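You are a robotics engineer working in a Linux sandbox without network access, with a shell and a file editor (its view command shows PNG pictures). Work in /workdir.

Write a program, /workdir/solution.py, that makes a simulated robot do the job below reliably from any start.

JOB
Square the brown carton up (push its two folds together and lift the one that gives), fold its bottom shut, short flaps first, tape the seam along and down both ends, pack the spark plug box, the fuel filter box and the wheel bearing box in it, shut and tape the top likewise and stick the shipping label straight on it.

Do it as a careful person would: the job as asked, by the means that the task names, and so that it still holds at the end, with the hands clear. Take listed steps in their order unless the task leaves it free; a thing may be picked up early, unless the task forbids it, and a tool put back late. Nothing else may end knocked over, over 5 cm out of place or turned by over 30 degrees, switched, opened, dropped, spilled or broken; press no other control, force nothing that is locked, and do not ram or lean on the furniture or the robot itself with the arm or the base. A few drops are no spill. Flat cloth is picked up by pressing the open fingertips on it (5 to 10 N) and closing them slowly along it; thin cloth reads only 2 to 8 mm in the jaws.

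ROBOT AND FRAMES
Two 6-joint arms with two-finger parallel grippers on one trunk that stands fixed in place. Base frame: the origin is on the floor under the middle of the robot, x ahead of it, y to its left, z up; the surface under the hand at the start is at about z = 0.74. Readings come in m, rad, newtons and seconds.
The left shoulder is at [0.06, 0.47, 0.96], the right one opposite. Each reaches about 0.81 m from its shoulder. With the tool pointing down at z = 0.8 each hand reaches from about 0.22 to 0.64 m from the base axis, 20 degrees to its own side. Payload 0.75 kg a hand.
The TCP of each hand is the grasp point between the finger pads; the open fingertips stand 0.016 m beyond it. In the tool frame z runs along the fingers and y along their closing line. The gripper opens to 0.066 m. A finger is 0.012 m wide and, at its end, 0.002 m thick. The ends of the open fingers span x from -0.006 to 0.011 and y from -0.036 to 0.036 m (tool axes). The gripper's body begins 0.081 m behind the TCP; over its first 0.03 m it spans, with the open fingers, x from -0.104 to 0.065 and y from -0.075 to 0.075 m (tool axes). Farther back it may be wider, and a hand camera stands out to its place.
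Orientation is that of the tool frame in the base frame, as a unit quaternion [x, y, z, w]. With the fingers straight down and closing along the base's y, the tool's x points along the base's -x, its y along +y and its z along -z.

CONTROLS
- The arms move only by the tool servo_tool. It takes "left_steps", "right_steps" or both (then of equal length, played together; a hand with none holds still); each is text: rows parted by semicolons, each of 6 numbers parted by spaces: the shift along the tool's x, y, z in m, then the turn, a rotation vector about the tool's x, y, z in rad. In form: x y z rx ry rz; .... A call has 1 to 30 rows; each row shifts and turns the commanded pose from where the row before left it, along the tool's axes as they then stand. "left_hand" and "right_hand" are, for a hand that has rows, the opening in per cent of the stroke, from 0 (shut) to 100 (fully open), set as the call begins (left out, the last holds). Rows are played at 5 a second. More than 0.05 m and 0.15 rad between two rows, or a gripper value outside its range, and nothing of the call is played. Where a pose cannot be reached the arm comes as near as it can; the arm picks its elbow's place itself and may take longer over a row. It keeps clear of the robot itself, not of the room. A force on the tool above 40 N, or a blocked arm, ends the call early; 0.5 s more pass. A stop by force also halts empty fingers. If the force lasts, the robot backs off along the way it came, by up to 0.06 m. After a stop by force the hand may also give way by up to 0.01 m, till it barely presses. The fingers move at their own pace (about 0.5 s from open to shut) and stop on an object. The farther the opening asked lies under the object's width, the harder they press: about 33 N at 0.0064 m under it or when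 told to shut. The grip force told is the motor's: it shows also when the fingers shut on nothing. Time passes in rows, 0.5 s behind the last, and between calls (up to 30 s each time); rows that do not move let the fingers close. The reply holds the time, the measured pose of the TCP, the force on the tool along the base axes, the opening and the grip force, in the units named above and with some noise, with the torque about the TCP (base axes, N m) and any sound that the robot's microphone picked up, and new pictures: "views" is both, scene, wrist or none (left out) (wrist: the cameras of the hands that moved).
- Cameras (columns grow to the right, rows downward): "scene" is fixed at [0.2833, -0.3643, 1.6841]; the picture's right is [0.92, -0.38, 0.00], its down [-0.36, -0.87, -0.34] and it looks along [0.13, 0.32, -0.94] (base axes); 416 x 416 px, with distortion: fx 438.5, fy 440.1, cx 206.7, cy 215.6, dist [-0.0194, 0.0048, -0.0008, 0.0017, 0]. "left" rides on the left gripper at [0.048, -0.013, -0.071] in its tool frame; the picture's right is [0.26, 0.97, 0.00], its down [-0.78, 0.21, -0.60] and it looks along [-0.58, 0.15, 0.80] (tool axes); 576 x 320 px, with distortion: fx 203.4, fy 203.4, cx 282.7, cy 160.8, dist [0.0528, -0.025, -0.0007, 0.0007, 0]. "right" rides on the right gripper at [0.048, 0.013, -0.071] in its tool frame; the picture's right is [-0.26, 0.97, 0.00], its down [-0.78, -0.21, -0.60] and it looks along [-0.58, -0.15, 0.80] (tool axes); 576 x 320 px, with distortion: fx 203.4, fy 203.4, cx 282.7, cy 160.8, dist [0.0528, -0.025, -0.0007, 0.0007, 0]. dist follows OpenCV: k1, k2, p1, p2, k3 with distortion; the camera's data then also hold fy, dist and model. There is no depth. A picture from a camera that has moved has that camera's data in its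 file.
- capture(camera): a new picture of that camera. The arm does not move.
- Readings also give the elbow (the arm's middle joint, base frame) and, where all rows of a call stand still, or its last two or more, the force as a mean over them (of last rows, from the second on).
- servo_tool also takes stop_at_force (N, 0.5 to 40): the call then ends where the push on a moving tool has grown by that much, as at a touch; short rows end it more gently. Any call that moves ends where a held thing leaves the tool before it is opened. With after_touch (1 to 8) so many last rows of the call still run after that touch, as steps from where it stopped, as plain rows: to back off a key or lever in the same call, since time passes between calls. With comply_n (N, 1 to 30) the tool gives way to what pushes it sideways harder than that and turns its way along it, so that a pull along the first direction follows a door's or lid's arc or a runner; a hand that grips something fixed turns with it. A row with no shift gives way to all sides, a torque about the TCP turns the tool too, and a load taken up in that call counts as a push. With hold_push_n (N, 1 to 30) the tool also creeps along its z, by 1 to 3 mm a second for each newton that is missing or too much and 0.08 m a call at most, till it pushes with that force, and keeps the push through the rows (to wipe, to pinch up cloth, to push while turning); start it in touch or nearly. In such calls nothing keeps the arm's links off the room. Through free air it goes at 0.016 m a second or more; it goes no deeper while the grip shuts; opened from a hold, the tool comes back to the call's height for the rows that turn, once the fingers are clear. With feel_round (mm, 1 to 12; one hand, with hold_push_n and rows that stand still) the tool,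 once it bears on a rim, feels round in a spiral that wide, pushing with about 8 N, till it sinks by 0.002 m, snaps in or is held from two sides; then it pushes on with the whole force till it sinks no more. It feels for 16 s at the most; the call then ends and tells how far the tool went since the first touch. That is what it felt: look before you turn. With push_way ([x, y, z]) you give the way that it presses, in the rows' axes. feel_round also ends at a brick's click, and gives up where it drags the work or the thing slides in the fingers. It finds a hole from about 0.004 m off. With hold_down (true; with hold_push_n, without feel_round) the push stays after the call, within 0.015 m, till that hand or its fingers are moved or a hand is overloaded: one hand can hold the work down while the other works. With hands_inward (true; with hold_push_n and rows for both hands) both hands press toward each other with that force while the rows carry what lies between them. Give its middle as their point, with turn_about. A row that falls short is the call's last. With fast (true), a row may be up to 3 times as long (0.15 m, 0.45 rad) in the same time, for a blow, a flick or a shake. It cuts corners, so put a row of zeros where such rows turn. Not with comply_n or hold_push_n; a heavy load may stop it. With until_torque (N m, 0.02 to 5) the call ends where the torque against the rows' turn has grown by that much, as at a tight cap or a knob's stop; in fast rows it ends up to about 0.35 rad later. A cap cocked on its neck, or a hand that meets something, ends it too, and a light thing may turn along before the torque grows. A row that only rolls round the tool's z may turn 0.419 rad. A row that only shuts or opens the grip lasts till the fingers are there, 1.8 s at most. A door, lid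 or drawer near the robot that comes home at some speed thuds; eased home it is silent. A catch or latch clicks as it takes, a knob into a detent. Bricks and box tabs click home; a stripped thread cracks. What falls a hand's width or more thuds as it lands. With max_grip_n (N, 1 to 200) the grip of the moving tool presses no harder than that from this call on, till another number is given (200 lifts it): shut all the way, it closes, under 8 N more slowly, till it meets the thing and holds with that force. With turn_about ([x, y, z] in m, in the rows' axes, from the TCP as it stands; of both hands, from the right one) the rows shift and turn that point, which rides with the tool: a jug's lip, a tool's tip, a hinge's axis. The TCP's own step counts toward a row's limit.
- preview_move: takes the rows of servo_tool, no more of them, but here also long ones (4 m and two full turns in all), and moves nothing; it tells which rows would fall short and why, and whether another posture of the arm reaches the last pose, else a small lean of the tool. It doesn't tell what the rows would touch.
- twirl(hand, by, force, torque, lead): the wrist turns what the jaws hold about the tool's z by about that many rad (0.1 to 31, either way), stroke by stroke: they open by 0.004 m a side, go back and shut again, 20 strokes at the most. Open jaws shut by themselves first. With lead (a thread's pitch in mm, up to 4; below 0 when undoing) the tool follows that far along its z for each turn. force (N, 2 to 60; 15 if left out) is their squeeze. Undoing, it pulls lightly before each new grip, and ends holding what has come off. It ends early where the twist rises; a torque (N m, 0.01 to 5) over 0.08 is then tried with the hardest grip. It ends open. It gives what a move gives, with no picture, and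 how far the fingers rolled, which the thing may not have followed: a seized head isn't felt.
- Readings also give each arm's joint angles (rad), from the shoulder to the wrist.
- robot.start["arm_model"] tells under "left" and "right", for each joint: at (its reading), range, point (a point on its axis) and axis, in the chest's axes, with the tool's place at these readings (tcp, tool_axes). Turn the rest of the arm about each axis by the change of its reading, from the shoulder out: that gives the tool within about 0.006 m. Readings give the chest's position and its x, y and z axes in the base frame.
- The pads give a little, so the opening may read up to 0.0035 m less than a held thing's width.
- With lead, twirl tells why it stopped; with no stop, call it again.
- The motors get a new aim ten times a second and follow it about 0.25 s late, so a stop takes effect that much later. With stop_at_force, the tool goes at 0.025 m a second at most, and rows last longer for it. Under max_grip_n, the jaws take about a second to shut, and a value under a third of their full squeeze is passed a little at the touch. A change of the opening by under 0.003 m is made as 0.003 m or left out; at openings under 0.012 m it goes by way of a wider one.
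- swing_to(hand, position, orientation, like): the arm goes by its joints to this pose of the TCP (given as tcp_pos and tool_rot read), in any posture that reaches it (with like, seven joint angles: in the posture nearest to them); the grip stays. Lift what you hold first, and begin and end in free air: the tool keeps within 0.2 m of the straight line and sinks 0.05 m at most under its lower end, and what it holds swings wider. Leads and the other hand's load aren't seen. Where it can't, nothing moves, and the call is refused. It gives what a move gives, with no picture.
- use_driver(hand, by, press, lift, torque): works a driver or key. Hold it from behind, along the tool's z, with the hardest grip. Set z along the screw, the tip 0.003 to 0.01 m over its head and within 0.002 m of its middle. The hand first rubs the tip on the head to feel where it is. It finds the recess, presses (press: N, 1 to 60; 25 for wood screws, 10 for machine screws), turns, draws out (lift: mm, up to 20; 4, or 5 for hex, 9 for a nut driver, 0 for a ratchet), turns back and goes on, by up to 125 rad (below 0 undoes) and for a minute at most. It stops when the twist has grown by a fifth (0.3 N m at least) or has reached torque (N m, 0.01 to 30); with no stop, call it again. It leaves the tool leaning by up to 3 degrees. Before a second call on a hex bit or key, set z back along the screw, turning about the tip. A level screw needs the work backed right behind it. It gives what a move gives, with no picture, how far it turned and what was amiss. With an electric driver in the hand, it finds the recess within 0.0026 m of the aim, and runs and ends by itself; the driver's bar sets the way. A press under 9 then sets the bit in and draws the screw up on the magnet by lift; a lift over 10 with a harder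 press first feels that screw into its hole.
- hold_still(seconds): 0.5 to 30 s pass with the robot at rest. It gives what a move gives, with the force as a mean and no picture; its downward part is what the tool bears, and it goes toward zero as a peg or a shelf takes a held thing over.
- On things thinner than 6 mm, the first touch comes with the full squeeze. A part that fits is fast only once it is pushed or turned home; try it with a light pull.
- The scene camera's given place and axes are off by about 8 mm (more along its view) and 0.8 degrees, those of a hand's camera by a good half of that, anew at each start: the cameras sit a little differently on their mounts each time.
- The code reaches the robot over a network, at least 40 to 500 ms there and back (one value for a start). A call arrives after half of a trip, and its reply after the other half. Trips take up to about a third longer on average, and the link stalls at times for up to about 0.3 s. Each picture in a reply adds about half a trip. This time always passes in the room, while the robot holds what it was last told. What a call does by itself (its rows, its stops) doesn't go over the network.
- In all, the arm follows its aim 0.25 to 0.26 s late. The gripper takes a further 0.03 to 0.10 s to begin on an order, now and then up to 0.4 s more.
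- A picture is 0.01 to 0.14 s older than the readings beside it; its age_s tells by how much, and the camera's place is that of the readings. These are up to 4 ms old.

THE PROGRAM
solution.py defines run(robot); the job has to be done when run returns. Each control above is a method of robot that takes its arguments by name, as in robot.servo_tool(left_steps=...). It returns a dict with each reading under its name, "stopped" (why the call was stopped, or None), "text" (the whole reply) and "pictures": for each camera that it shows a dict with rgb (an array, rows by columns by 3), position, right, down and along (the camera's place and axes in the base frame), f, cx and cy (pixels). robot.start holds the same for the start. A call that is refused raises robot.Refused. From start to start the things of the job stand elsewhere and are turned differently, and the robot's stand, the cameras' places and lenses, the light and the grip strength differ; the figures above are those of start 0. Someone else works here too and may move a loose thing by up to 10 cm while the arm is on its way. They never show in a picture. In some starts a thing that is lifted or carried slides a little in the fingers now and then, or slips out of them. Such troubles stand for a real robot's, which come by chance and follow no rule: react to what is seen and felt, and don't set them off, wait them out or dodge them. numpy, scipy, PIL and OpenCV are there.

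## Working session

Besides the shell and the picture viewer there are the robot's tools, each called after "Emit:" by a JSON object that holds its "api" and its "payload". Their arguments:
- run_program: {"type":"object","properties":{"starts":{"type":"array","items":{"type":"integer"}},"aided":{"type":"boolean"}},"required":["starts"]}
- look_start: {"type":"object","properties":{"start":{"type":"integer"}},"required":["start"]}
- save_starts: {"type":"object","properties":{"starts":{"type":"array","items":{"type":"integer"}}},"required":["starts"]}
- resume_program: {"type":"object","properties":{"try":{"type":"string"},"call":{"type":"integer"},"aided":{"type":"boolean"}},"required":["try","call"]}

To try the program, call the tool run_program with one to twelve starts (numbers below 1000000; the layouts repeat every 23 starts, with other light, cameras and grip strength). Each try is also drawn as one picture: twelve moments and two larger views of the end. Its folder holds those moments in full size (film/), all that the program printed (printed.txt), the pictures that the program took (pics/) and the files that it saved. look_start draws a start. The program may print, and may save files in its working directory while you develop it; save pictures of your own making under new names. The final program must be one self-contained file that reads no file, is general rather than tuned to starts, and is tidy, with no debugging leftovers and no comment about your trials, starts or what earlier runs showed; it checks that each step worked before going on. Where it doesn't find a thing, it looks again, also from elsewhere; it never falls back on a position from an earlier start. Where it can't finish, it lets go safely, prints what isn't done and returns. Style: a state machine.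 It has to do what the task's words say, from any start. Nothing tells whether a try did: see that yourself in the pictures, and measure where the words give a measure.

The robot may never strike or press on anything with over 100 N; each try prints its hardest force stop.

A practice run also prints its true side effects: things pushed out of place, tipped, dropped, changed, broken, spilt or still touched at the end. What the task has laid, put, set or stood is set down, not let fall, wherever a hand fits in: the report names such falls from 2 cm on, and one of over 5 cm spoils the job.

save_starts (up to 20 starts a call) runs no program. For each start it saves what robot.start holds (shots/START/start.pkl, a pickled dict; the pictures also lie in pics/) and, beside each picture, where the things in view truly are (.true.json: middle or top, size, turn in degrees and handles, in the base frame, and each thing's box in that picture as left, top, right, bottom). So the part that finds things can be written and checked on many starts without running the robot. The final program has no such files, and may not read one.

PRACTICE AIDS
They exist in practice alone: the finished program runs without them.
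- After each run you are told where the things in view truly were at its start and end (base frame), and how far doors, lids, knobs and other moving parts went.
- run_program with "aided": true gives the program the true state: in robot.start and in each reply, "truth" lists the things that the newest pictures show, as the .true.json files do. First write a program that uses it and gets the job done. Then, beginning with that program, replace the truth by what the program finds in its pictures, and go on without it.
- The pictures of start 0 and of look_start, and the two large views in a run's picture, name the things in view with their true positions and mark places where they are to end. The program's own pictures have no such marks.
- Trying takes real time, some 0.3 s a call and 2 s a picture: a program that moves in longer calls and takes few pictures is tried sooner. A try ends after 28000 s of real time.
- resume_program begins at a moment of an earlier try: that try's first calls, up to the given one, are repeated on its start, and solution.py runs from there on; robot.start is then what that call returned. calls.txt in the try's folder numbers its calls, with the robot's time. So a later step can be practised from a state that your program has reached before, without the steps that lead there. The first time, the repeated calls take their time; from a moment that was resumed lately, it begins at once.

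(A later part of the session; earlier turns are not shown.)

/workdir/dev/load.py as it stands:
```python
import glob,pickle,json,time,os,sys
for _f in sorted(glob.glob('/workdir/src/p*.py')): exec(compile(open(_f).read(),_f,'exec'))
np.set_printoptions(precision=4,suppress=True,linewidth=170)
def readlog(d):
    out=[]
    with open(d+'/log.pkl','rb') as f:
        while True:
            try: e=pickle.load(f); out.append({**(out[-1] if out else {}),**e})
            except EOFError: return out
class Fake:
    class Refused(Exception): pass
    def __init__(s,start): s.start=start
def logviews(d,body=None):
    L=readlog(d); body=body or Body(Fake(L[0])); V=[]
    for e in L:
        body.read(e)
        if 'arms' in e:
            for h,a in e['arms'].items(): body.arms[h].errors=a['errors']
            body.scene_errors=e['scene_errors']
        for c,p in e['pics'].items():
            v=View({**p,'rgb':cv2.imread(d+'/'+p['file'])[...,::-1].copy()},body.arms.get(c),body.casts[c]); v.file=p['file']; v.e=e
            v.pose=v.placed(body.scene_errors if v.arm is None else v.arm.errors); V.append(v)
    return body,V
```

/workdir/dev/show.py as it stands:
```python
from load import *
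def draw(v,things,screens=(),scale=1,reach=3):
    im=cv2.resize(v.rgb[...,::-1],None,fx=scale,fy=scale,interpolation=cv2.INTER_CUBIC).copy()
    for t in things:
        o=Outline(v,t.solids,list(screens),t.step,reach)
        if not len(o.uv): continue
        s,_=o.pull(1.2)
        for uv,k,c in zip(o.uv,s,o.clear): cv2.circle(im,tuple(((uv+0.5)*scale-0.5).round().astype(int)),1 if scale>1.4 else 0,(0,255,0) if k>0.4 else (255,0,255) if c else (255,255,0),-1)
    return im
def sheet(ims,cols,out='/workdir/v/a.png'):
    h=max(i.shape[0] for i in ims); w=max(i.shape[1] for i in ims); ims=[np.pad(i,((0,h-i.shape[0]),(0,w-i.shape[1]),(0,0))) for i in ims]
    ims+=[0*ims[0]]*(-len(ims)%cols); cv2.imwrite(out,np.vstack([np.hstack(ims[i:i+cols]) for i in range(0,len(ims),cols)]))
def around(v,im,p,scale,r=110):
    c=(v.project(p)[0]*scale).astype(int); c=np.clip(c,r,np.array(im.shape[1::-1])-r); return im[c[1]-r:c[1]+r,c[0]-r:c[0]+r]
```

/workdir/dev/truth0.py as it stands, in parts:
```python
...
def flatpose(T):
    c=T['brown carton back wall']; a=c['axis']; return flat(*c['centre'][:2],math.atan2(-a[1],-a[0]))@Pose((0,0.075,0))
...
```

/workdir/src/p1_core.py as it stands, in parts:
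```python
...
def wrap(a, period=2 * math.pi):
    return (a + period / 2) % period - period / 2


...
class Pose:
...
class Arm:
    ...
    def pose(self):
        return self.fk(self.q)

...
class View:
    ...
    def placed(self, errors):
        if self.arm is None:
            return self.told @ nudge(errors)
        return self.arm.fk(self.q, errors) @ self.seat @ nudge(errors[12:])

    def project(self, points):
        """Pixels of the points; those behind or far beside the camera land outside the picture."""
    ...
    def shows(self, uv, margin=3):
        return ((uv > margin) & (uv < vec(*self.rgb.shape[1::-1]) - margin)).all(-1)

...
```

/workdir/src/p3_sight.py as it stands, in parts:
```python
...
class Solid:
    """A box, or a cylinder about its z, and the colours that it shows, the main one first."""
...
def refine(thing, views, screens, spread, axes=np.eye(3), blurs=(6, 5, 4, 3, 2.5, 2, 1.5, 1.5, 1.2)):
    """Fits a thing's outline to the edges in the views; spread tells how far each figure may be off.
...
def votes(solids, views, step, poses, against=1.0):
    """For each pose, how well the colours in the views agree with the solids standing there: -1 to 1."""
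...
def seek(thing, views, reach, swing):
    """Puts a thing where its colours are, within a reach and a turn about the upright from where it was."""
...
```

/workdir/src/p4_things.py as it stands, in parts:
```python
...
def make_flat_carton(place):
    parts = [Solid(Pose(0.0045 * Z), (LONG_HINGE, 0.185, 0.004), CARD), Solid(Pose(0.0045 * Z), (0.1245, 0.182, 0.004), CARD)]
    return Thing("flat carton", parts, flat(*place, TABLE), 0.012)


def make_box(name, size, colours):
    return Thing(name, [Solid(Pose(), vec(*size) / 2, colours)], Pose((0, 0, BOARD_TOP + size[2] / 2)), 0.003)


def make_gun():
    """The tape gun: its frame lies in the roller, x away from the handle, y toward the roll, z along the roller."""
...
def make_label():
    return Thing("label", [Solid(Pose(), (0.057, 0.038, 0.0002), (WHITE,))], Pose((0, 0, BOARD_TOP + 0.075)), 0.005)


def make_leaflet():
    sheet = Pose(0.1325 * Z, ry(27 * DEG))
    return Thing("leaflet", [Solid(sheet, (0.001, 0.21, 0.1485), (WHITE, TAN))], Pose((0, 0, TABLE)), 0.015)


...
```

Emit:
{"api": "run_program", "payload": {"starts": [0,2,4,6,7,8,9,10,15,18], "aided": true}}

```text
start 0: the program ran to its end; ended at 58 s after 44 calls; force stops 0; side effects: none; picture: runs/077_start0/film.png
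truly, at the start (base frame, m): spark plug box middle [0.336, -0.331, 0.759], turned -89.0 degrees; brown carton inside top [0.417, 0.081, 0.818], turned -82.0 degrees; fuel filter box middle [0.412, -0.354, 0.763], turned -89.0 degrees; wheel bearing box middle [0.414, -0.244, 0.758], turned -89.0 degrees; shipping label middle [0.541, -0.316, 0.821], turned -89.0 degrees; brown carton left bottom flap middle [0.372, 0.11, 0.748], turned to 0.0 degrees (shut 90.0, open 0.0); brown carton front bottom flap middle [0.373, 0.075, 0.742], turned to 0.0 degrees (shut 90.0, open 0.0); spares board middle [0.46, -0.298, 0.743], turned -89.0 degrees; label feeder middle [0.567, -0.316, 0.783], turned -89.0 degrees; brown carton left wall middle [0.456, 0.121, 0.748], turned to 2.0 degrees (shut 90.0, open 0.0); brown carton back bottom flap middle [0.393, -0.074, 0.751], turned to 0.0 degrees (shut 90.0, open 0.0); brown carton back wall middle [0.481, -0.062, 0.751], turned to 178.0 degrees (shut 90.0, open 0.0); brown carton left top flap middle [0.541, 0.132, 0.748], turned to 0.0 degrees (shut 90.0, open 0.0); brown carton front top flap middle [0.549, 0.098, 0.742], turned to 0.0 degrees (shut 90.0, open 0.0); brown carton back top flap middle [0.569, -0.05, 0.751], turned to 0.0 degrees (shut 90.0, open 0.0); red tape gun middle [0.501, 0.325, 0.775], turned 0.0 degrees
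truly, at the end (base frame, m): spark plug box middle [0.336, -0.331, 0.759], turned -89.0 degrees; brown carton inside top [0.417, 0.081, 0.818], turned -82.0 degrees; fuel filter box middle [0.412, -0.354, 0.763], turned -89.0 degrees; wheel bearing box middle [0.414, -0.244, 0.758], turned -89.0 degrees; shipping label middle [0.541, -0.316, 0.821], turned -89.0 degrees; red tape gun middle [0.501, 0.325, 0.775], turned 0.0 degrees; spares board middle [0.46, -0.298, 0.743], turned -89.0 degrees; tape gun board middle [0.503, 0.325, 0.743], turned -90.0 degrees
truly, parts that move: brown carton left bottom flap turns from 90 (shut) to 0 (open) degrees: 0 at the start, 0 to 0 on the way, 0 at the end; brown carton front bottom flap turns from 90 (shut) to 0 (open) degrees: 0 at the start, 0 to 0 on the way, 0 at the end; brown carton left wall turns from 90 (shut) to 0 (open) degrees: 2 at the start, 2 to 2 on the way, 2 at the end; brown carton back bottom flap turns from 90 (shut) to 0 (open) degrees: 0 at the start, 0 to 0 on the way, 0 at the end; brown carton back wall turns from 90 (shut) to 0 (open) degrees: 178 at the start, 178 to 178 on the way, 178 at the end; brown carton left top flap turns from 90 (shut) to 0 (open) degrees: 0 at the start, 0 to 0 on the way, 0 at the end; brown carton front top flap turns from 90 (shut) to 0 (open) degrees: 0 at the start, 0 to 0 on the way, 0 at the end; brown carton back top flap turns from 90 (shut) to 0 (open) degrees: 0 at the start, 0 to 0 on the way, 0 at the end

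start 2: the program ran to its end; ended at 54 s after 44 calls; force stops 0; side effects: none; picture: runs/077_start2/film.png
truly, at the start (base frame, m): spark plug box middle [0.366, -0.309, 0.759], turned -91.0 degrees; brown carton inside top [0.421, 0.121, 0.818], turned -92.0 degrees; fuel filter box middle [0.44, -0.336, 0.763], turned -91.0 degrees; wheel bearing box middle [0.447, -0.226, 0.758], turned -91.0 degrees; shipping label middle [0.571, -0.303, 0.821], turned -91.0 degrees; brown carton front bottom flap middle [0.377, 0.122, 0.742], turned to 0.0 degrees (shut 90.0, open 0.0); brown carton left bottom flap middle [0.382, 0.157, 0.748], turned to 0.0 degrees (shut 90.0, open 0.0); brown carton back bottom flap middle [0.371, -0.027, 0.751], turned to 0.0 degrees (shut 90.0, open 0.0); brown carton left wall middle [0.467, 0.154, 0.748], turned to 2.0 degrees (shut 90.0, open 0.0); brown carton back wall middle [0.46, -0.031, 0.751], turned to 178.0 degrees (shut 90.0, open 0.0); brown carton left top flap middle [0.552, 0.151, 0.748], turned to 0.0 degrees (shut 90.0, open 0.0); brown carton front top flap middle [0.555, 0.116, 0.742], turned to 0.0 degrees (shut 90.0, open 0.0); spares board middle [0.491, -0.282, 0.743], turned -91.0 degrees; brown carton back top flap middle [0.549, -0.034, 0.751], turned to 0.0 degrees (shut 90.0, open 0.0); label feeder middle [0.597, -0.303, 0.783], turned -91.0 degrees; red tape gun middle [0.551, 0.339, 0.775], turned 1.0 degrees
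truly, at the end (base frame, m): spark plug box middle [0.366, -0.309, 0.759], turned -91.0 degrees; brown carton inside top [0.421, 0.121, 0.818], turned -92.0 degrees; fuel filter box middle [0.44, -0.336, 0.763], turned -91.0 degrees; wheel bearing box middle [0.447, -0.226, 0.758], turned -91.0 degrees; shipping label middle [0.571, -0.303, 0.821], turned -91.0 degrees; red tape gun middle [0.551, 0.339, 0.775], turned 1.0 degrees
truly, parts that move: brown carton front bottom flap turns from 90 (shut) to 0 (open) degrees: 0 at the start, 0 to 0 on the way, 0 at the end; brown carton left bottom flap turns from 90 (shut) to 0 (open) degrees: 0 at the start, 0 to 0 on the way, 0 at the end; brown carton back bottom flap turns from 90 (shut) to 0 (open) degrees: 0 at the start, 0 to 0 on the way, 0 at the end; brown carton left wall turns from 90 (shut) to 0 (open) degrees: 2 at the start, 2 to 2 on the way, 2 at the end; brown carton back wall turns from 90 (shut) to 0 (open) degrees: 178 at the start, 178 to 178 on the way, 178 at the end; brown carton left top flap turns from 90 (shut) to 0 (open) degrees: 0 at the start, 0 to 0 on the way, 0 at the end; brown carton front top flap turns from 90 (shut) to 0 (open) degrees: 0 at the start, 0 to 0 on the way, 0 at the end; brown carton back top flap turns from 90 (shut) to 0 (open) degrees: 0 at the start, 0 to 0 on the way, 0 at the end

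start 4: the program ran to its end; ended at 66 s after 44 calls; force stops 0; side effects: none; picture: runs/077_start4/film.png
truly, at the start (base frame, m): spark plug box middle [0.299, -0.354, 0.759], turned -88.0 degrees; brown carton inside top [0.364, 0.077, 0.818], turned -67.0 degrees; fuel filter box middle [0.374, -0.377, 0.763], turned -88.0 degrees; wheel bearing box middle [0.376, -0.267, 0.758], turned -88.0 degrees; shipping label middle [0.503, -0.338, 0.821], turned -88.0 degrees; brown carton left bottom flap middle [0.314, 0.094, 0.748], turned to 0.0 degrees (shut 90.0, open 0.0); brown carton front bottom flap middle [0.323, 0.06, 0.742], turned to 0.0 degrees (shut 90.0, open 0.0); brown carton left wall middle [0.392, 0.126, 0.748], turned to 2.0 degrees (shut 90.0, open 0.0); brown carton back bottom flap middle [0.381, -0.079, 0.751], turned to 0.0 degrees (shut 90.0, open 0.0); label feeder middle [0.529, -0.337, 0.783], turned -88.0 degrees; spares board middle [0.423, -0.32, 0.743], turned -88.0 degrees; brown carton back wall middle [0.463, -0.045, 0.751], turned to 178.0 degrees (shut 90.0, open 0.0); brown carton left top flap middle [0.47, 0.159, 0.748], turned to 0.0 degrees (shut 90.0, open 0.0); brown carton front top flap middle [0.488, 0.128, 0.742], turned to 0.0 degrees (shut 90.0, open 0.0); brown carton back top flap middle [0.545, -0.011, 0.751], turned to 0.0 degrees (shut 90.0, open 0.0); red tape gun middle [0.407, 0.333, 0.775], turned 2.0 degrees
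truly, at the end (base frame, m): spark plug box middle [0.299, -0.354, 0.759], turned -88.0 degrees; brown carton inside top [0.364, 0.077, 0.818], turned -67.0 degrees; fuel filter box middle [0.374, -0.377, 0.763], turned -88.0 degrees; wheel bearing box middle [0.376, -0.267, 0.758], turned -88.0 degrees; shipping label middle [0.503, -0.338, 0.821], turned -88.0 degrees; red tape gun middle [0.407, 0.333, 0.775], turned 2.0 degrees; spares board middle [0.423, -0.32, 0.743], turned -88.0 degrees; tape gun board middle [0.409, 0.333, 0.743], turned -88.0 degrees; label feeder middle [0.529, -0.337, 0.783], turned -88.0 degrees
truly, parts that move: brown carton left bottom flap turns from 90 (shut) to 0 (open) degrees: 0 at the start, 0 to 0 on the way, 0 at the end; brown carton front bottom flap turns from 90 (shut) to 0 (open) degrees: 0 at the start, 0 to 0 on the way, 0 at the end; brown carton left wall turns from 90 (shut) to 0 (open) degrees: 2 at the start, 2 to 2 on the way, 2 at the end; brown carton back bottom flap turns from 90 (shut) to 0 (open) degrees: 0 at the start, 0 to 0 on the way, 0 at the end; brown carton back wall turns from 90 (shut) to 0 (open) degrees: 178 at the start, 178 to 178 on the way, 178 at the end; brown carton left top flap turns from 90 (shut) to 0 (open) degrees: 0 at the start, 0 to 0 on the way, 0 at the end; brown carton front top flap turns from 90 (shut) to 0 (open) degrees: 0 at the start, 0 to 0 on the way, 0 at the end; brown carton back top flap turns from 90 (shut) to 0 (open) degrees: 0 at the start, 0 to 0 on the way, 0 at the end

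start 6: the program ran to its end; ended at 71 s after 44 calls; force stops 0; side effects: none; picture: runs/077_start6/film.png
truly, at the start (base frame, m): spark plug box middle [0.364, -0.306, 0.759], turned -89.0 degrees; brown carton inside top [0.425, 0.112, 0.819], turned -106.0 degrees; fuel filter box middle [0.44, -0.33, 0.763], turned -89.0 degrees; wheel bearing box middle [0.442, -0.22, 0.758], turned -89.0 degrees; shipping label middle [0.569, -0.292, 0.821], turned -89.0 degrees; brown carton back bottom flap middle [0.342, -0.02, 0.751], turned to 0.0 degrees (shut 90.0, open 0.0); brown carton front bottom flap middle [0.383, 0.124, 0.742], turned to 0.2 degrees (shut 90.0, open 0.0); brown carton left bottom flap middle [0.397, 0.157, 0.748], turned to 0.0 degrees (shut 90.0, open 0.0); brown carton back wall middle [0.427, -0.045, 0.751], turned to 178.0 degrees (shut 90.0, open 0.0); brown carton left wall middle [0.478, 0.133, 0.749], turned to 2.0 degrees (shut 90.0, open 0.0); brown carton back top flap middle [0.512, -0.069, 0.752], turned to -0.1 degrees (shut 90.0, open 0.0); brown carton front top flap middle [0.554, 0.075, 0.742], turned to 0.0 degrees (shut 90.0, open 0.0); brown carton left top flap middle [0.56, 0.109, 0.749], turned to 0.0 degrees (shut 90.0, open 0.0); spares board middle [0.489, -0.274, 0.743], turned -89.0 degrees; label feeder middle [0.595, -0.291, 0.783], turned -89.0 degrees; red tape gun middle [0.485, 0.375, 0.775], turned 5.0 degrees
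truly, at the end (base frame, m): spark plug box middle [0.364, -0.306, 0.759], turned -89.0 degrees; brown carton inside top [0.425, 0.112, 0.819], turned -106.0 degrees; fuel filter box middle [0.44, -0.33, 0.763], turned -89.0 degrees; wheel bearing box middle [0.442, -0.22, 0.758], turned -89.0 degrees; shipping label middle [0.569, -0.292, 0.821], turned -89.0 degrees; red tape gun middle [0.485, 0.375, 0.775], turned 5.0 degrees; tape gun board middle [0.486, 0.374, 0.743], turned -85.0 degrees
truly, parts that move: brown carton back bottom flap turns from 90 (shut) to 0 (open) degrees: 0 at the start, 0 to 0 on the way, 0 at the end; brown carton front bottom flap turns from 90 (shut) to 0 (open) degrees: 0.2 at the start, 0.2 to 0.2 on the way, 0.2 at the end; brown carton left bottom flap turns from 90 (shut) to 0 (open) degrees: 0 at the start, 0 to 0 on the way, 0 at the end; brown carton back wall turns from 90 (shut) to 0 (open) degrees: 178 at the start, 178 to 178 on the way, 178 at the end; brown carton left wall turns from 90 (shut) to 0 (open) degrees: 2 at the start, 2 to 2 on the way, 2 at the end; brown carton back top flap turns from 90 (shut) to 0 (open) degrees: -0.1 at the start, -0.1 to -0.1 on the way, -0.1 at the end; brown carton front top flap turns from 90 (shut) to 0 (open) degrees: 0 at the start, 0 to 0 on the way, 0 at the end; brown carton left top flap turns from 90 (shut) to 0 (open) degrees: 0 at the start, 0 to 0 on the way, 0 at the end

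start 7: the program ran to its end; ended at 70 s after 44 calls; force stops 0; side effects: none; picture: runs/077_start7/film.png
truly, at the start (base frame, m): spark plug box middle [0.339, -0.31, 0.759], turned -88.0 degrees; brown carton inside top [0.421, 0.094, 0.819], turned -84.0 degrees; fuel filter box middle [0.415, -0.332, 0.763], turned -88.0 degrees; wheel bearing box middle [0.416, -0.222, 0.758], turned -88.0 degrees; shipping label middle [0.544, -0.292, 0.821], turned -88.0 degrees; brown carton left bottom flap middle [0.377, 0.124, 0.749], turned to 0.0 degrees (shut 90.0, open 0.0); brown carton front bottom flap middle [0.377, 0.089, 0.742], turned to 0.0 degrees (shut 90.0, open 0.0); brown carton left wall middle [0.462, 0.133, 0.748], turned to 2.0 degrees (shut 90.0, open 0.0); brown carton back bottom flap middle [0.393, -0.06, 0.751], turned to -0.0 degrees (shut 90.0, open 0.0); spares board middle [0.463, -0.275, 0.743], turned -88.0 degrees; brown carton left top flap middle [0.546, 0.142, 0.748], turned to 0.0 degrees (shut 90.0, open 0.0); brown carton back wall middle [0.481, -0.051, 0.751], turned to 178.0 degrees (shut 90.0, open 0.0); brown carton front top flap middle [0.554, 0.108, 0.742], turned to 0.1 degrees (shut 90.0, open 0.0); label feeder middle [0.57, -0.291, 0.783], turned -88.0 degrees; brown carton back top flap middle [0.569, -0.041, 0.751], turned to 0.0 degrees (shut 90.0, open 0.0); red tape gun middle [0.59, 0.318, 0.775], turned 0.0 degrees
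truly, at the end (base frame, m): spark plug box middle [0.339, -0.31, 0.759], turned -88.0 degrees; brown carton inside top [0.421, 0.094, 0.819], turned -84.0 degrees; fuel filter box middle [0.415, -0.332, 0.763], turned -88.0 degrees; wheel bearing box middle [0.416, -0.222, 0.758], turned -88.0 degrees; shipping label middle [0.544, -0.292, 0.821], turned -88.0 degrees; spares board middle [0.463, -0.275, 0.743], turned -88.0 degrees
truly, parts that move: brown carton left bottom flap turns from 90 (shut) to 0 (open) degrees: 0 at the start, 0 to 0 on the way, 0 at the end; brown carton front bottom flap turns from 90 (shut) to 0 (open) degrees: 0 at the start, 0 to 0 on the way, 0 at the end; brown carton left wall turns from 90 (shut) to 0 (open) degrees: 2 at the start, 2 to 2 on the way, 2 at the end; brown carton back bottom flap turns from 90 (shut) to 0 (open) degrees: -0 at the start, -0 to -0 on the way, -0 at the end; brown carton left top flap turns from 90 (shut) to 0 (open) degrees: 0 at the start, 0 to 0 on the way, 0 at the end; brown carton back wall turns from 90 (shut) to 0 (open) degrees: 178 at the start, 178 to 178 on the way, 178 at the end; brown carton front top flap turns from 90 (shut) to 0 (open) degrees: 0.1 at the start, 0.1 to 0.1 on the way, 0.1 at the end; brown carton back top flap turns from 90 (shut) to 0 (open) degrees: 0 at the start, 0 to 0 on the way, 0 at the end

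start 8: the program ran to its end; ended at 69 s after 44 calls; force stops 0; side effects: none; picture: runs/077_start8/film.png
truly, at the start (base frame, m): spark plug box middle [0.349, -0.247, 0.759], turned -176.0 degrees; brown carton inside top [0.407, 0.082, 0.818], turned -98.0 degrees; fuel filter box middle [0.329, -0.324, 0.763], turned -176.0 degrees; wheel bearing box middle [0.439, -0.322, 0.758], turned -176.0 degrees; shipping label middle [0.372, -0.451, 0.821], turned -176.0 degrees; brown carton front bottom flap middle [0.363, 0.088, 0.742], turned to 0.0 degrees (shut 90.0, open 0.0); brown carton back bottom flap middle [0.343, -0.061, 0.751], turned to 0.0 degrees (shut 90.0, open 0.0); brown carton left bottom flap middle [0.371, 0.122, 0.748], turned to 0.0 degrees (shut 90.0, open 0.0); brown carton back wall middle [0.431, -0.072, 0.751], turned to 178.0 degrees (shut 90.0, open 0.0); brown carton left wall middle [0.455, 0.111, 0.748], turned to 2.0 degrees (shut 90.0, open 0.0); brown carton right bottom flap middle [0.342, -0.096, 0.744], turned to -0.0 degrees (shut 90.0, open 0.0); spares board middle [0.387, -0.37, 0.743], turned -176.0 degrees; brown carton right wall middle [0.426, -0.107, 0.744], turned to 2.0 degrees (shut 90.0, open 0.0); label feeder middle [0.374, -0.477, 0.783], turned -176.0 degrees; brown carton front top flap middle [0.539, 0.064, 0.742], turned to 0.0 degrees (shut 90.0, open 0.0); brown carton back top flap middle [0.519, -0.084, 0.751], turned to 0.0 degrees (shut 90.0, open 0.0)
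truly, at the end (base frame, m): spark plug box middle [0.349, -0.247, 0.759], turned -176.0 degrees; brown carton inside top [0.407, 0.082, 0.818], turned -98.0 degrees; fuel filter box middle [0.329, -0.324, 0.763], turned -176.0 degrees; wheel bearing box middle [0.439, -0.322, 0.758], turned -176.0 degrees; shipping label middle [0.372, -0.451, 0.821], turned -176.0 degrees; label feeder middle [0.374, -0.477, 0.783], turned -176.0 degrees; spares board middle [0.387, -0.37, 0.743], turned -176.0 degrees; red tape gun middle [0.463, 0.329, 0.775], turned -4.0 degrees; tape gun board middle [0.464, 0.328, 0.743], turned -94.0 degrees
truly, parts that move: brown carton front bottom flap turns from 90 (shut) to 0 (open) degrees: 0 at the start, 0 to 0 on the way, 0 at the end; brown carton back bottom flap turns from 90 (shut) to 0 (open) degrees: 0 at the start, 0 to 0 on the way, 0 at the end; brown carton left bottom flap turns from 90 (shut) to 0 (open) degrees: 0 at the start, 0 to 0 on the way, 0 at the end; brown carton back wall turns from 90 (shut) to 0 (open) degrees: 178 at the start, 178 to 178 on the way, 178 at the end; brown carton left wall turns from 90 (shut) to 0 (open) degrees: 2 at the start, 2 to 2 on the way, 2 at the end; brown carton right bottom flap turns from 90 (shut) to 0 (open) degrees: -0 at the start, -0 to -0 on the way, -0 at the end; brown carton right wall turns from 90 (shut) to 0 (open) degrees: 2 at the start, 2 to 2 on the way, 2 at the end; brown carton front top flap turns from 90 (shut) to 0 (open) degrees: 0 at the start, 0 to 0 on the way, 0 at the end

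start 9: the program ran to its end; ended at 72 s after 44 calls; force stops 0; side effects: none; picture: runs/077_start9/film.png
truly, at the start (base frame, m): spark plug box middle [0.339, -0.313, 0.759], turned -88.0 degrees; brown carton inside top [0.446, 0.092, 0.819], turned -96.0 degrees; fuel filter box middle [0.414, -0.336, 0.763], turned -88.0 degrees; wheel bearing box middle [0.416, -0.226, 0.758], turned -88.0 degrees; shipping label middle [0.543, -0.296, 0.821], turned -88.0 degrees; brown carton left bottom flap middle [0.41, 0.131, 0.748], turned to 0.0 degrees (shut 90.0, open 0.0); brown carton front bottom flap middle [0.402, 0.097, 0.742], turned to 0.1 degrees (shut 90.0, open 0.0); brown carton back bottom flap middle [0.385, -0.052, 0.751], turned to 0.0 degrees (shut 90.0, open 0.0); brown carton left wall middle [0.494, 0.122, 0.749], turned to 2.0 degrees (shut 90.0, open 0.0); brown carton back wall middle [0.473, -0.062, 0.752], turned to 178.0 degrees (shut 90.0, open 0.0); brown carton left top flap middle [0.578, 0.112, 0.749], turned to 0.0 degrees (shut 90.0, open 0.0); brown carton front top flap middle [0.578, 0.077, 0.742], turned to 0.0 degrees (shut 90.0, open 0.0); spares board middle [0.463, -0.279, 0.743], turned -88.0 degrees; brown carton back top flap middle [0.562, -0.072, 0.752], turned to 0.0 degrees (shut 90.0, open 0.0); label feeder middle [0.569, -0.296, 0.783], turned -88.0 degrees; red tape gun middle [0.533, 0.348, 0.775], turned -7.0 degrees
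truly, at the end (base frame, m): spark plug box middle [0.339, -0.313, 0.759], turned -88.0 degrees; brown carton inside top [0.446, 0.092, 0.819], turned -96.0 degrees; fuel filter box middle [0.414, -0.336, 0.763], turned -88.0 degrees; wheel bearing box middle [0.416, -0.226, 0.758], turned -88.0 degrees; shipping label middle [0.543, -0.296, 0.821], turned -88.0 degrees; red tape gun middle [0.533, 0.348, 0.775], turned -7.0 degrees; spares board middle [0.463, -0.279, 0.743], turned -88.0 degrees; tape gun board middle [0.535, 0.347, 0.743], turned -97.0 degrees
truly, parts that move: brown carton left bottom flap turns from 90 (shut) to 0 (open) degrees: 0 at the start, 0 to 0 on the way, 0 at the end; brown carton front bottom flap turns from 90 (shut) to 0 (open) degrees: 0.1 at the start, 0.1 to 0.1 on the way, 0.1 at the end; brown carton back bottom flap turns from 90 (shut) to 0 (open) degrees: 0 at the start, 0 to 0 on the way, 0 at the end; brown carton left wall turns from 90 (shut) to 0 (open) degrees: 2 at the start, 2 to 2 on the way, 2 at the end; brown carton back wall turns from 90 (shut) to 0 (open) degrees: 178 at the start, 178 to 178 on the way, 178 at the end; brown carton left top flap turns from 90 (shut) to 0 (open) degrees: 0 at the start, 0 to 0 on the way, 0 at the end; brown carton front top flap turns from 90 (shut) to 0 (open) degrees: 0 at the start, 0 to 0 on the way, 0 at the end; brown carton back top flap turns from 90 (shut) to 0 (open) degrees: 0 at the start, 0 to 0 on the way, 0 at the end

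start 10: the program ran to its end; ended at 72 s after 44 calls; force stops 0; side effects: none; picture: runs/077_start10/film.png
truly, at the start (base frame, m): spark plug box middle [0.364, -0.362, 0.759], turned -92.0 degrees; brown carton inside top [0.395, 0.058, 0.818], turned -75.0 degrees; fuel filter box middle [0.438, -0.389, 0.763], turned -92.0 degrees; wheel bearing box middle [0.447, -0.28, 0.758], turned -92.0 degrees; shipping label middle [0.57, -0.359, 0.821], turned -92.0 degrees; brown carton left bottom flap middle [0.347, 0.082, 0.748], turned to 0.0 degrees (shut 90.0, open 0.0); brown carton front bottom flap middle [0.352, 0.047, 0.742], turned to 0.0 degrees (shut 90.0, open 0.0); brown carton left wall middle [0.429, 0.104, 0.748], turned to 2.0 degrees (shut 90.0, open 0.0); brown carton back bottom flap middle [0.391, -0.098, 0.751], turned to 0.0 degrees (shut 90.0, open 0.0); brown carton back wall middle [0.476, -0.075, 0.751], turned to 178.0 degrees (shut 90.0, open 0.0); brown carton left top flap middle [0.511, 0.125, 0.748], turned to 0.0 degrees (shut 90.0, open 0.0); brown carton front top flap middle [0.524, 0.092, 0.742], turned to 0.0 degrees (shut 90.0, open 0.0); brown carton back top flap middle [0.562, -0.053, 0.751], turned to 0.0 degrees (shut 90.0, open 0.0); spares board middle [0.49, -0.336, 0.743], turned -92.0 degrees; red tape gun middle [0.491, 0.308, 0.775], turned 1.0 degrees; tape gun board middle [0.492, 0.308, 0.743], turned -89.0 degrees
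truly, at the end (base frame, m): spark plug box middle [0.364, -0.362, 0.759], turned -92.0 degrees; brown carton inside top [0.395, 0.058, 0.818], turned -75.0 degrees; fuel filter box middle [0.438, -0.389, 0.763], turned -92.0 degrees; wheel bearing box middle [0.447, -0.28, 0.758], turned -92.0 degrees; shipping label middle [0.57, -0.359, 0.821], turned -92.0 degrees; red tape gun middle [0.491, 0.308, 0.775], turned 1.0 degrees; spares board middle [0.49, -0.336, 0.743], turned -92.0 degrees; tape gun board middle [0.492, 0.308, 0.743], turned -89.0 degrees
truly, parts that move: brown carton left bottom flap turns from 90 (shut) to 0 (open) degrees: 0 at the start, 0 to 0 on the way, 0 at the end; brown carton front bottom flap turns from 90 (shut) to 0 (open) degrees: 0 at the start, 0 to 0 on the way, 0 at the end; brown carton left wall turns from 90 (shut) to 0 (open) degrees: 2 at the start, 2 to 2 on the way, 2 at the end; brown carton back bottom flap turns from 90 (shut) to 0 (open) degrees: 0 at the start, 0 to 0 on the way, 0 at the end; brown carton back wall turns from 90 (shut) to 0 (open) degrees: 178 at the start, 178 to 178 on the way, 178 at the end; brown carton left top flap turns from 90 (shut) to 0 (open) degrees: 0 at the start, 0 to 0 on the way, 0 at the end; brown carton front top flap turns from 90 (shut) to 0 (open) degrees: 0 at the start, 0 to 0 on the way, 0 at the end; brown carton back top flap turns from 90 (shut) to 0 (open) degrees: 0 at the start, 0 to 0 on the way, 0 at the end

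start 15: the program ran to its end; ended at 54 s after 44 calls; force stops 0; side effects: none; picture: runs/077_start15/film.png
truly, at the start (base frame, m): spark plug box middle [0.362, -0.313, 0.759], turned -86.0 degrees; brown carton inside top [0.437, 0.076, 0.819], turned -89.0 degrees; fuel filter box middle [0.438, -0.334, 0.763], turned -86.0 degrees; wheel bearing box middle [0.436, -0.224, 0.758], turned -86.0 degrees; shipping label middle [0.566, -0.291, 0.821], turned -86.0 degrees; brown carton back bottom flap middle [0.396, -0.075, 0.752], turned to 0.0 degrees (shut 90.0, open 0.0); spares board middle [0.484, -0.276, 0.743], turned -86.0 degrees; brown carton left bottom flap middle [0.396, 0.11, 0.749], turned to 0.0 degrees (shut 90.0, open 0.0); brown carton front bottom flap middle [0.393, 0.075, 0.742], turned to 0.0 degrees (shut 90.0, open 0.0); brown carton back wall middle [0.485, -0.073, 0.752], turned to 178.0 degrees (shut 90.0, open 0.0); label feeder middle [0.592, -0.289, 0.783], turned -86.0 degrees; brown carton left wall middle [0.481, 0.112, 0.749], turned to 2.0 degrees (shut 90.0, open 0.0); brown carton back top flap middle [0.574, -0.071, 0.752], turned to 0.0 degrees (shut 90.0, open 0.0); brown carton left top flap middle [0.566, 0.114, 0.749], turned to 0.0 degrees (shut 90.0, open 0.0); brown carton front top flap middle [0.571, 0.079, 0.742], turned to 0.0 degrees (shut 90.0, open 0.0)
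truly, at the end (base frame, m): spark plug box middle [0.362, -0.313, 0.759], turned -86.0 degrees; brown carton inside top [0.437, 0.076, 0.819], turned -89.0 degrees; fuel filter box middle [0.438, -0.334, 0.763], turned -86.0 degrees; wheel bearing box middle [0.436, -0.224, 0.758], turned -86.0 degrees; shipping label middle [0.566, -0.291, 0.821], turned -86.0 degrees; red tape gun middle [0.531, 0.341, 0.775], turned 13.0 degrees; spares board middle [0.484, -0.276, 0.743], turned -86.0 degrees
truly, parts that move: brown carton back bottom flap turns from 90 (shut) to 0 (open) degrees: 0 at the start, 0 to 0 on the way, 0 at the end; brown carton left bottom flap turns from 90 (shut) to 0 (open) degrees: 0 at the start, 0 to 0 on the way, 0 at the end; brown carton front bottom flap turns from 90 (shut) to 0 (open) degrees: 0 at the start, 0 to 0 on the way, 0 at the end; brown carton back wall turns from 90 (shut) to 0 (open) degrees: 178 at the start, 178 to 178 on the way, 178 at the end; brown carton left wall turns from 90 (shut) to 0 (open) degrees: 2 at the start, 2 to 2 on the way, 2 at the end; brown carton back top flap turns from 90 (shut) to 0 (open) degrees: 0 at the start, 0 to 0 on the way, 0 at the end; brown carton left top flap turns from 90 (shut) to 0 (open) degrees: 0 at the start, 0 to 0 on the way, 0 at the end; brown carton front top flap turns from 90 (shut) to 0 (open) degrees: 0 at the start, 0 to 0 on the way, 0 at the end

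start 18: the program ran to its end; ended at 58 s after 44 calls; force stops 0; side effects: none; picture: runs/077_start18/film.png
truly, at the start (base frame, m): spark plug box middle [0.295, -0.321, 0.759], turned -88.0 degrees; brown carton inside top [0.361, 0.114, 0.818], turned -102.0 degrees; fuel filter box middle [0.371, -0.343, 0.763], turned -88.0 degrees; wheel bearing box middle [0.371, -0.232, 0.758], turned -88.0 degrees; shipping label middle [0.499, -0.302, 0.821], turned -88.0 degrees; label feeder middle [0.525, -0.301, 0.783], turned -88.0 degrees; spares board middle [0.418, -0.285, 0.743], turned -88.0 degrees; brown carton right wall middle [0.365, -0.077, 0.744], turned to 2.0 degrees (shut 90.0, open 0.0); brown carton back top flap middle [0.46, -0.061, 0.751], turned to 0.0 degrees (shut 90.0, open 0.0); brown carton back bottom flap middle [0.286, -0.023, 0.751], turned to 0.0 degrees (shut 90.0, open 0.0); brown carton front bottom flap middle [0.318, 0.123, 0.742], turned to 0.0 degrees (shut 90.0, open 0.0); brown carton left bottom flap middle [0.329, 0.157, 0.748], turned to 0.0 degrees (shut 90.0, open 0.0); brown carton back wall middle [0.373, -0.042, 0.751], turned to 178.0 degrees (shut 90.0, open 0.0); brown carton left wall middle [0.412, 0.139, 0.748], turned to 2.0 degrees (shut 90.0, open 0.0); brown carton left top flap middle [0.495, 0.121, 0.748], turned to 0.0 degrees (shut 90.0, open 0.0); brown carton front top flap middle [0.491, 0.086, 0.742], turned to 0.0 degrees (shut 90.0, open 0.0)
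truly, at the end (base frame, m): spark plug box middle [0.295, -0.321, 0.759], turned -88.0 degrees; brown carton inside top [0.361, 0.114, 0.818], turned -102.0 degrees; fuel filter box middle [0.371, -0.343, 0.763], turned -88.0 degrees; wheel bearing box middle [0.371, -0.232, 0.758], turned -88.0 degrees; shipping label middle [0.499, -0.302, 0.821], turned -88.0 degrees; red tape gun middle [0.501, 0.345, 0.775], turned 2.0 degrees; spares board middle [0.418, -0.285, 0.743], turned -88.0 degrees; tape gun board middle [0.502, 0.345, 0.743], turned -88.0 degrees; label feeder middle [0.525, -0.301, 0.783], turned -88.0 degrees; washing tub middle [0.62, -0.565, 0.79], turned 180.0 degrees
truly, parts that move: brown carton right wall turns from 90 (shut) to 0 (open) degrees: 2 at the start, 2 to 2 on the way, 2 at the end; brown carton back top flap turns from 90 (shut) to 0 (open) degrees: 0 at the start, 0 to 0 on the way, 0 at the end; brown carton back bottom flap turns from 90 (shut) to 0 (open) degrees: 0 at the start, 0 to 0 on the way, 0 at the end; brown carton front bottom flap turns from 90 (shut) to 0 (open) degrees: 0 at the start, 0 to 0 on the way, 0 at the end; brown carton left bottom flap turns from 90 (shut) to 0 (open) degrees: 0 at the start, 0 to 0 on the way, 0 at the end; brown carton back wall turns from 90 (shut) to 0 (open) degrees: 178 at the start, 178 to 178 on the way, 178 at the end; brown carton left wall turns from 90 (shut) to 0 (open) degrees: 2 at the start, 2 to 2 on the way, 2 at the end; brown carton left top flap turns from 90 (shut) to 0 (open) degrees: 0 at the start, 0 to 0 on the way, 0 at the end
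```

```bash
cd /workdir && cat > dev/t35.py <<'E'
from show import *
def load(d):
    body,V=logviews(d); T={t['name']:t for v in V for t in v.e.get('truth') or []}
    b,st,n=pickle.load(open(d+'/cal.pkl','rb')); V=[v for v in V if 0<v.e['n']<45]
    for v in V:
        if v.arm: v.arm.errors=b.arms[v.arm.name].errors
        v.cast=b.casts[v.arm.name if v.arm else 'scene']; v.pose=v.placed(b.scene_errors if v.arm is None else v.arm.errors)
    return b,st.slabs,V,T
if __name__=='__main__':
  from truth0 import flatpose
  ims=[]
  for d in sorted(glob.glob('/workdir/runs/077_*')):
    b,slabs,V,T=load(d)
    things=[make_box('spark plug box',(0.088,0.026,0.026),(RED,WHITE,UNCLEAR)),make_box('fuel filter box',(0.07,0.036,0.034),(GREEN,WHITE,UNCLEAR,MAT)),make_box('wheel bearing box',(0.048,0.048,0.024),(BLUE,WHITE,UNCLEAR)),make_label(),make_gun(),make_flat_carton(slabs[0].place),make_leaflet()]
    o=d[-7:]
    for t,s,n in zip(things,(2,2,2,2,1,0,3),('spark plug box','fuel filter box','wheel bearing box','shipping label','red tape gun','brown carton back wall','carton leaflet')):
        t.pose.p[:2]=slabs[s].place[:2] if s<3 else (0.76,0); U=[v for v in V if v.shows(v.project(t.pose.p))[0]]
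        if s: seek(t,U,0.2 if s<3 else 0.12,{1:math.pi,2:math.pi/2,3:0.4}[s])
        q=refine(t,U,[],(0.01,0.01,0,0,0,0.1))
        if s==3: o+=' leaf %s %.0f %.2f'%(t.pose.p[:2].round(3),t.pose.yaw/DEG,q[0])+str([(T[k]['centre'][:2],T[k]['yaw']) for k in ('carton leaflet','washing tub') if k in T]); continue
        p=t.pose@vec(-0.141,0.05,0) if s==1 else t.pose.p; c=flatpose(T).p if s==0 else vec(*T[n]['centre']); y=flatpose(T).yaw/DEG if s==0 else T[n]['yaw']
        o+=' (%d,%d,%d|%.0f)'%(*((p-c)[:2]*1000).round(),round(wrap(t.pose.yaw/DEG-y,90)),q[0]*100)
    print(o); ims.append(draw(V[0],things))
  sheet(ims,4)
E
cd dev && python3 t35.py; cat ../runs/077_start*/log.txt | grep -v MARK | cut -c1-400 | sed 's/array//g' | head -3; grep -h MARK ../runs/077*/log.txt
```

```text
_start0 (1,1,1|68) (1,1,1|70) (1,1,0|79) (1,2,1|90) (-1,-1,0|58) (-2,-1,1|66) leaf [ 0.744 -0.012] 6 0.91[([0.67, -0.565], 180.0)]
start10 (6,6,1|70) (7,7,1|71) (5,8,1|85) (5,10,1|93) (-2,6,1|61) (1,5,1|73) leaf [0.767 0.006] 4 0.95[]
start15 (1,0,0|71) (2,0,0|73) (2,1,0|81) (1,1,-1|87) (5,-2,0|52) (2,-1,0|61) leaf [ 0.811 -0.035] 19 0.26[([0.67, -0.565], 180.0)]
start18 (1,1,0|79) (1,2,1|75) (2,1,0|78) (1,1,1|85) (6,-2,0|67) (3,-1,0|60) leaf [ 0.781 -0.052] 27 0.17[([0.62, -0.565], 180.0)]
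_start2 (-2,-2,0|72) (-2,-2,0|67) (-2,-2,0|83) (-3,-2,0|94) (3,-4,0|59) (-1,-3,0|65) leaf [ 0.783 -0.024] -9 0.45[]
_start4 (2,-1,-1|78) (3,-1,0|70) (3,0,-1|80) (2,-1,-1|86) (9,-4,0|69) (5,-4,0|69) leaf [ 0.716 -0.067] 1 0.93[]
_start6 (2,-3,0|70) (2,-4,0|67) (3,-3,0|82) (2,-4,0|95) (10,-7,0|55) (4,-5,0|61) leaf [ 0.837 -0.065] -24 0.23[([0.67, -0.565], 180.0)]
_start7 (5,7,1|71) (5,7,1|71) (4,8,1|83) (4,9,1|95) (0,8,1|62) (1,7,1|64) leaf [ 0.765 -0.068] 3 0.88[]
_start8 (2,4,0|62) (2,5,0|72) (3,7,0|75) (4,6,0|90) (-1,3,0|63) (0,4,1|61) leaf [ 0.776 -0.09 ] 1 0.72[]
_start9 (-6,2,0|67) (-5,3,0|68) (-6,3,0|80) (-5,3,0|90) (-5,1,0|63) (-7,2,0|60) leaf [ 0.756 -0.071] 6 0.88[([0.67, -0.565], 180.0)]
[([0.4694, 0.0127, 0.1371]), ([0.5001, 0.3248, 0.0008]), ([ 0.4616, -0.2966,  0.0263])] [5433 6042] {'scene': ([-0.0077,  0.0393,  0.0484]), 'left': ([0.2497, 0.0473, 0.0181]), 'right': ([0.1952, 0.0521, 0.0757])}
[([0.4573, 0.0037, 0.2721]), ([0.4886, 0.3145, 0.0351]), ([ 0.4959, -0.3284, -0.0232])] [5641 6339] {'scene': ([0.0393, 0.0557, 0.0898]), 'left': ([0.103 , 0.0465, 0.0979]), 'right': ([0.259 , 0.0789, 0.0982])}
[([0.4853, 0.0012, 0.0187]), ([0.5366, 0.339 , 0.2225]), ([ 0.4865, -0.2753,  0.0607])] [4606 5162] {'scene': ([ 0.1879, -0.0066, -0.0279]), 'left': ([ 0.1656, -0.0013, -0.0359]), 'right': ([ 0.2603, -0.0266, -0.0498])}
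MARK cal call 44 t 57.6 wall 64
MARK cal call 44 t 71.5 wall 64
MARK cal call 44 t 53.6 wall 43
MARK cal call 44 t 58.0 wall 56
MARK cal call 44 t 53.7 wall 63
MARK cal call 44 t 66.2 wall 61
MARK cal call 44 t 70.6 wall 51
MARK cal call 44 t 69.5 wall 69
MARK cal call 44 t 68.8 wall 62
MARK cal call 44 t 71.7 wall 70
```

View /workdir/v/a.png

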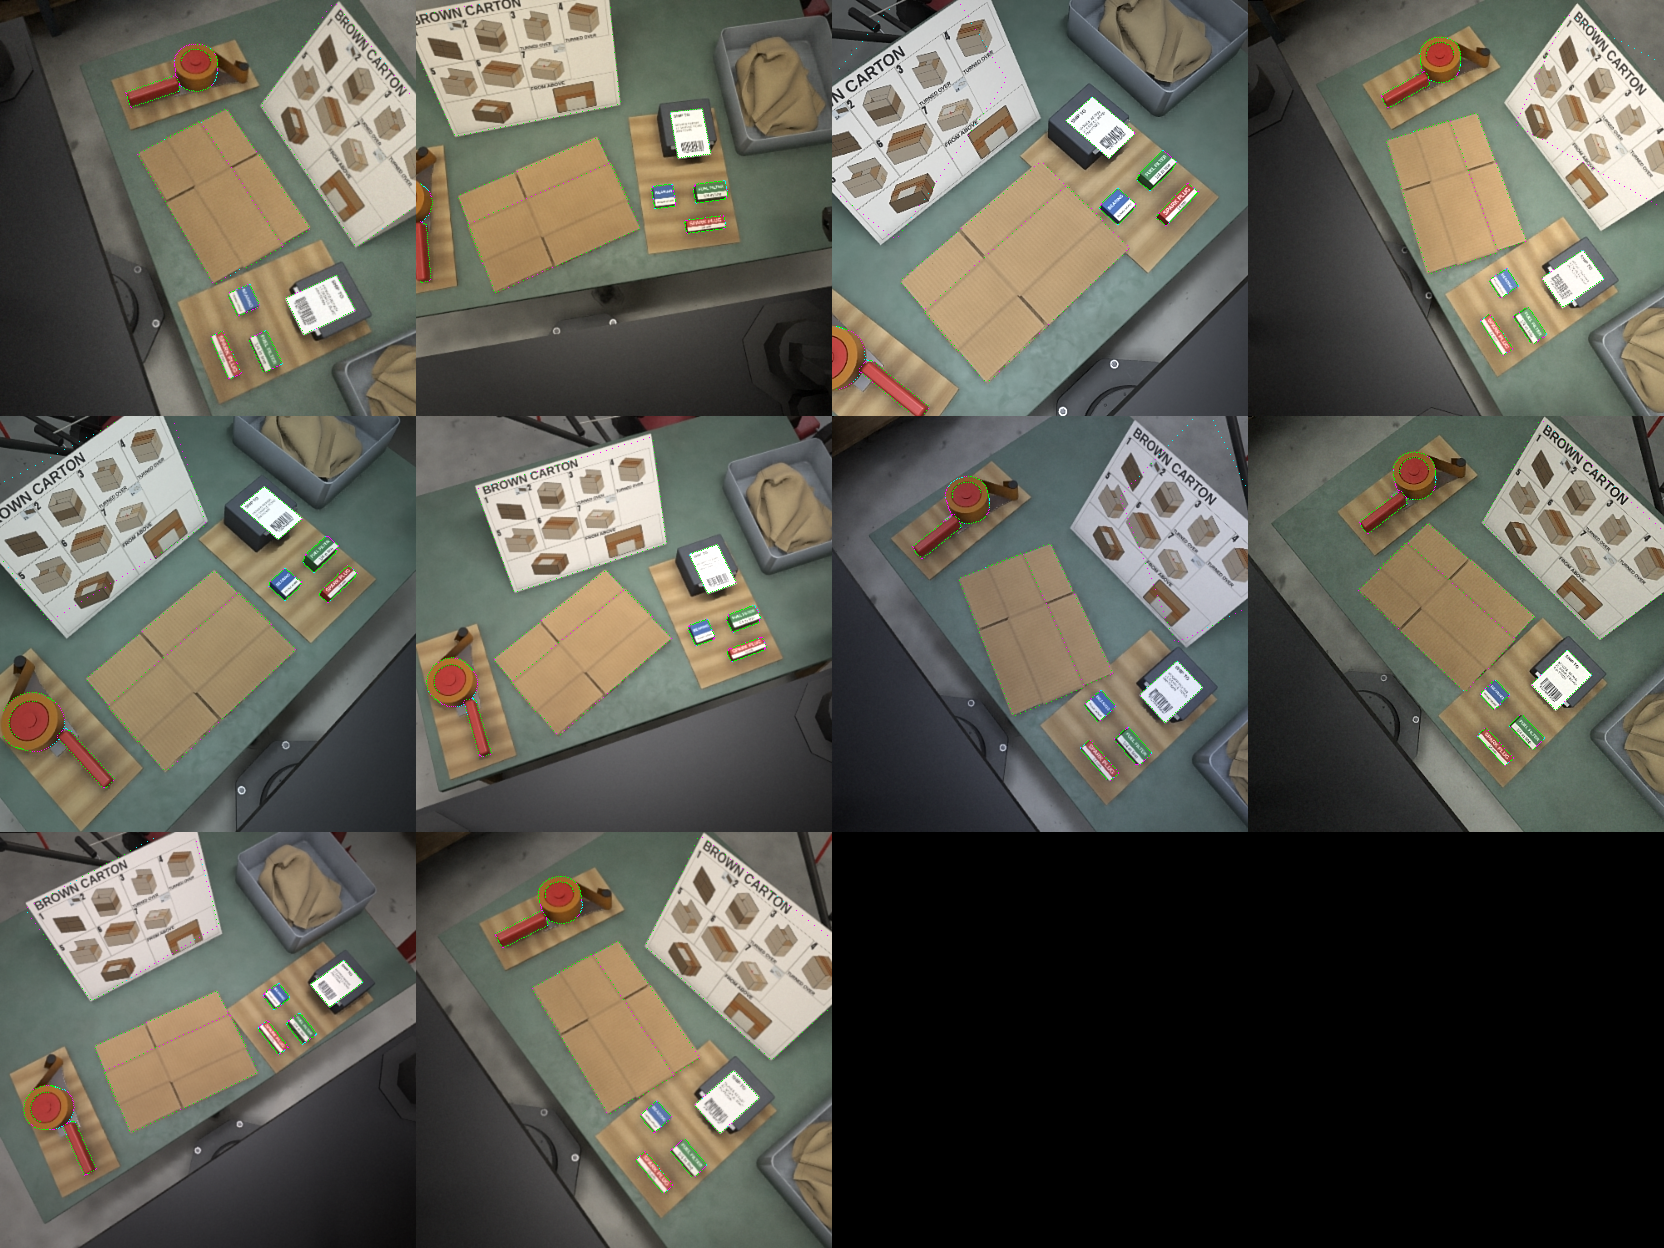

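```bash
cd /workdir && cat > dev/t36.py <<'E'
from t35 import *
class Leaf(Thing):
    def parts(s,sh): 
        h=0.1485+sh[1]; return [Solid(Pose((-0.0675,0,0),ry(27*DEG+sh[0]))@Pose(h*Z),(0.001,0.21+sh[2],h),(WHITE,TAN))]
for d in sorted(glob.glob('/workdir/runs/077_*')):
    b,slabs,V,T=load(d); t=make_leaflet(); t.pose.p[:2]=(0.76,0); U=[v for v in V if v.shows(v.project(t.pose.p+0.1*Z))[0]]
    seek(t,U,0.12,0.3); a=t.pose; v0=votes(t.parts(0),U,0.05,[t.pose])[0]
    l=Leaf('l',None,t.pose,0.015); l.shape=np.zeros(3); q=refine(l,U,[],(0.02,0.02,0,0,0,0.1,0.1,0.02,0.02),blurs=(12,10,8,6,5,4,3,2,2,1.5,1.5))
    print(d[-7:],len(U),a.p[:2].round(3),round(a.yaw/DEG),'%.2f'%v0,l.pose.p[:2].round(3),round(l.pose.yaw/DEG),l.shape,'%.2f'%q[0],[round((v.colours==WHITE).mean(),2) for v in U[:4]])
E
cd dev && python3 t36.py
```

```text
_start0 11 [ 0.756 -0.009] 7 0.63 [ 0.736 -0.012] 6 [0.1077 0.0135 0.    ] 0.90 [np.float64(0.14), np.float64(0.08), np.float64(0.08), np.float64(0.16)]
start10 11 [0.775 0.006] 5 0.57 [0.749 0.004] 3 [0.2647 0.0628 0.    ] 0.34 [np.float64(0.12), np.float64(0.07), np.float64(0.06), np.float64(0.16)]
start15 11 [ 0.835 -0.035] -20 0.54 [ 0.76  -0.038] 0 [ 0.0387 -0.0102  0.    ] 0.76 [np.float64(0.15), np.float64(0.07), np.float64(0.08), np.float64(0.1)]
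start18 11 [ 0.722 -0.034] 5 0.58 [ 0.705 -0.034] 2 [0.0599 0.0288 0.    ] 0.90 [np.float64(0.12), np.float64(0.05), np.float64(0.09), np.float64(0.13)]
_start2 11 [ 0.823 -0.013] -18 0.56 [ 0.757 -0.02 ] -1 [ 0.0418 -0.0093  0.    ] 0.81 [np.float64(0.15), np.float64(0.06), np.float64(0.1), np.float64(0.13)]
_start4 11 [ 0.724 -0.068] 2 0.62 [ 0.709 -0.068] 0 [0.0739 0.0122 0.    ] 0.93 [np.float64(0.11), np.float64(0.05), np.float64(0.11), np.float64(0.13)]
_start6 11 [ 0.826 -0.05 ] -18 0.56 [ 0.764 -0.042] 0 [ 0.0444 -0.0005  0.    ] 0.79 [np.float64(0.14), np.float64(0.07), np.float64(0.1), np.float64(0.16)]
_start7 11 [ 0.777 -0.067] 4 0.60 [ 0.762 -0.068] 3 [0.0568 0.0054 0.    ] 0.93 [np.float64(0.15), np.float64(0.08), np.float64(0.11), np.float64(0.1)]
_start8 11 [ 0.851 -0.104] 17 0.56 [ 0.767 -0.09 ] -2 [-0.058  -0.0067  0.    ] 0.89 [np.float64(0.1), np.float64(0.07), np.float64(0.11), np.float64(0.1)]
_start9 11 [ 0.768 -0.071] 5 0.59 [ 0.752 -0.071] 6 [0.0688 0.0062 0.    ] 0.93 [np.float64(0.14), np.float64(0.05), np.float64(0.13), np.float64(0.13)]
```

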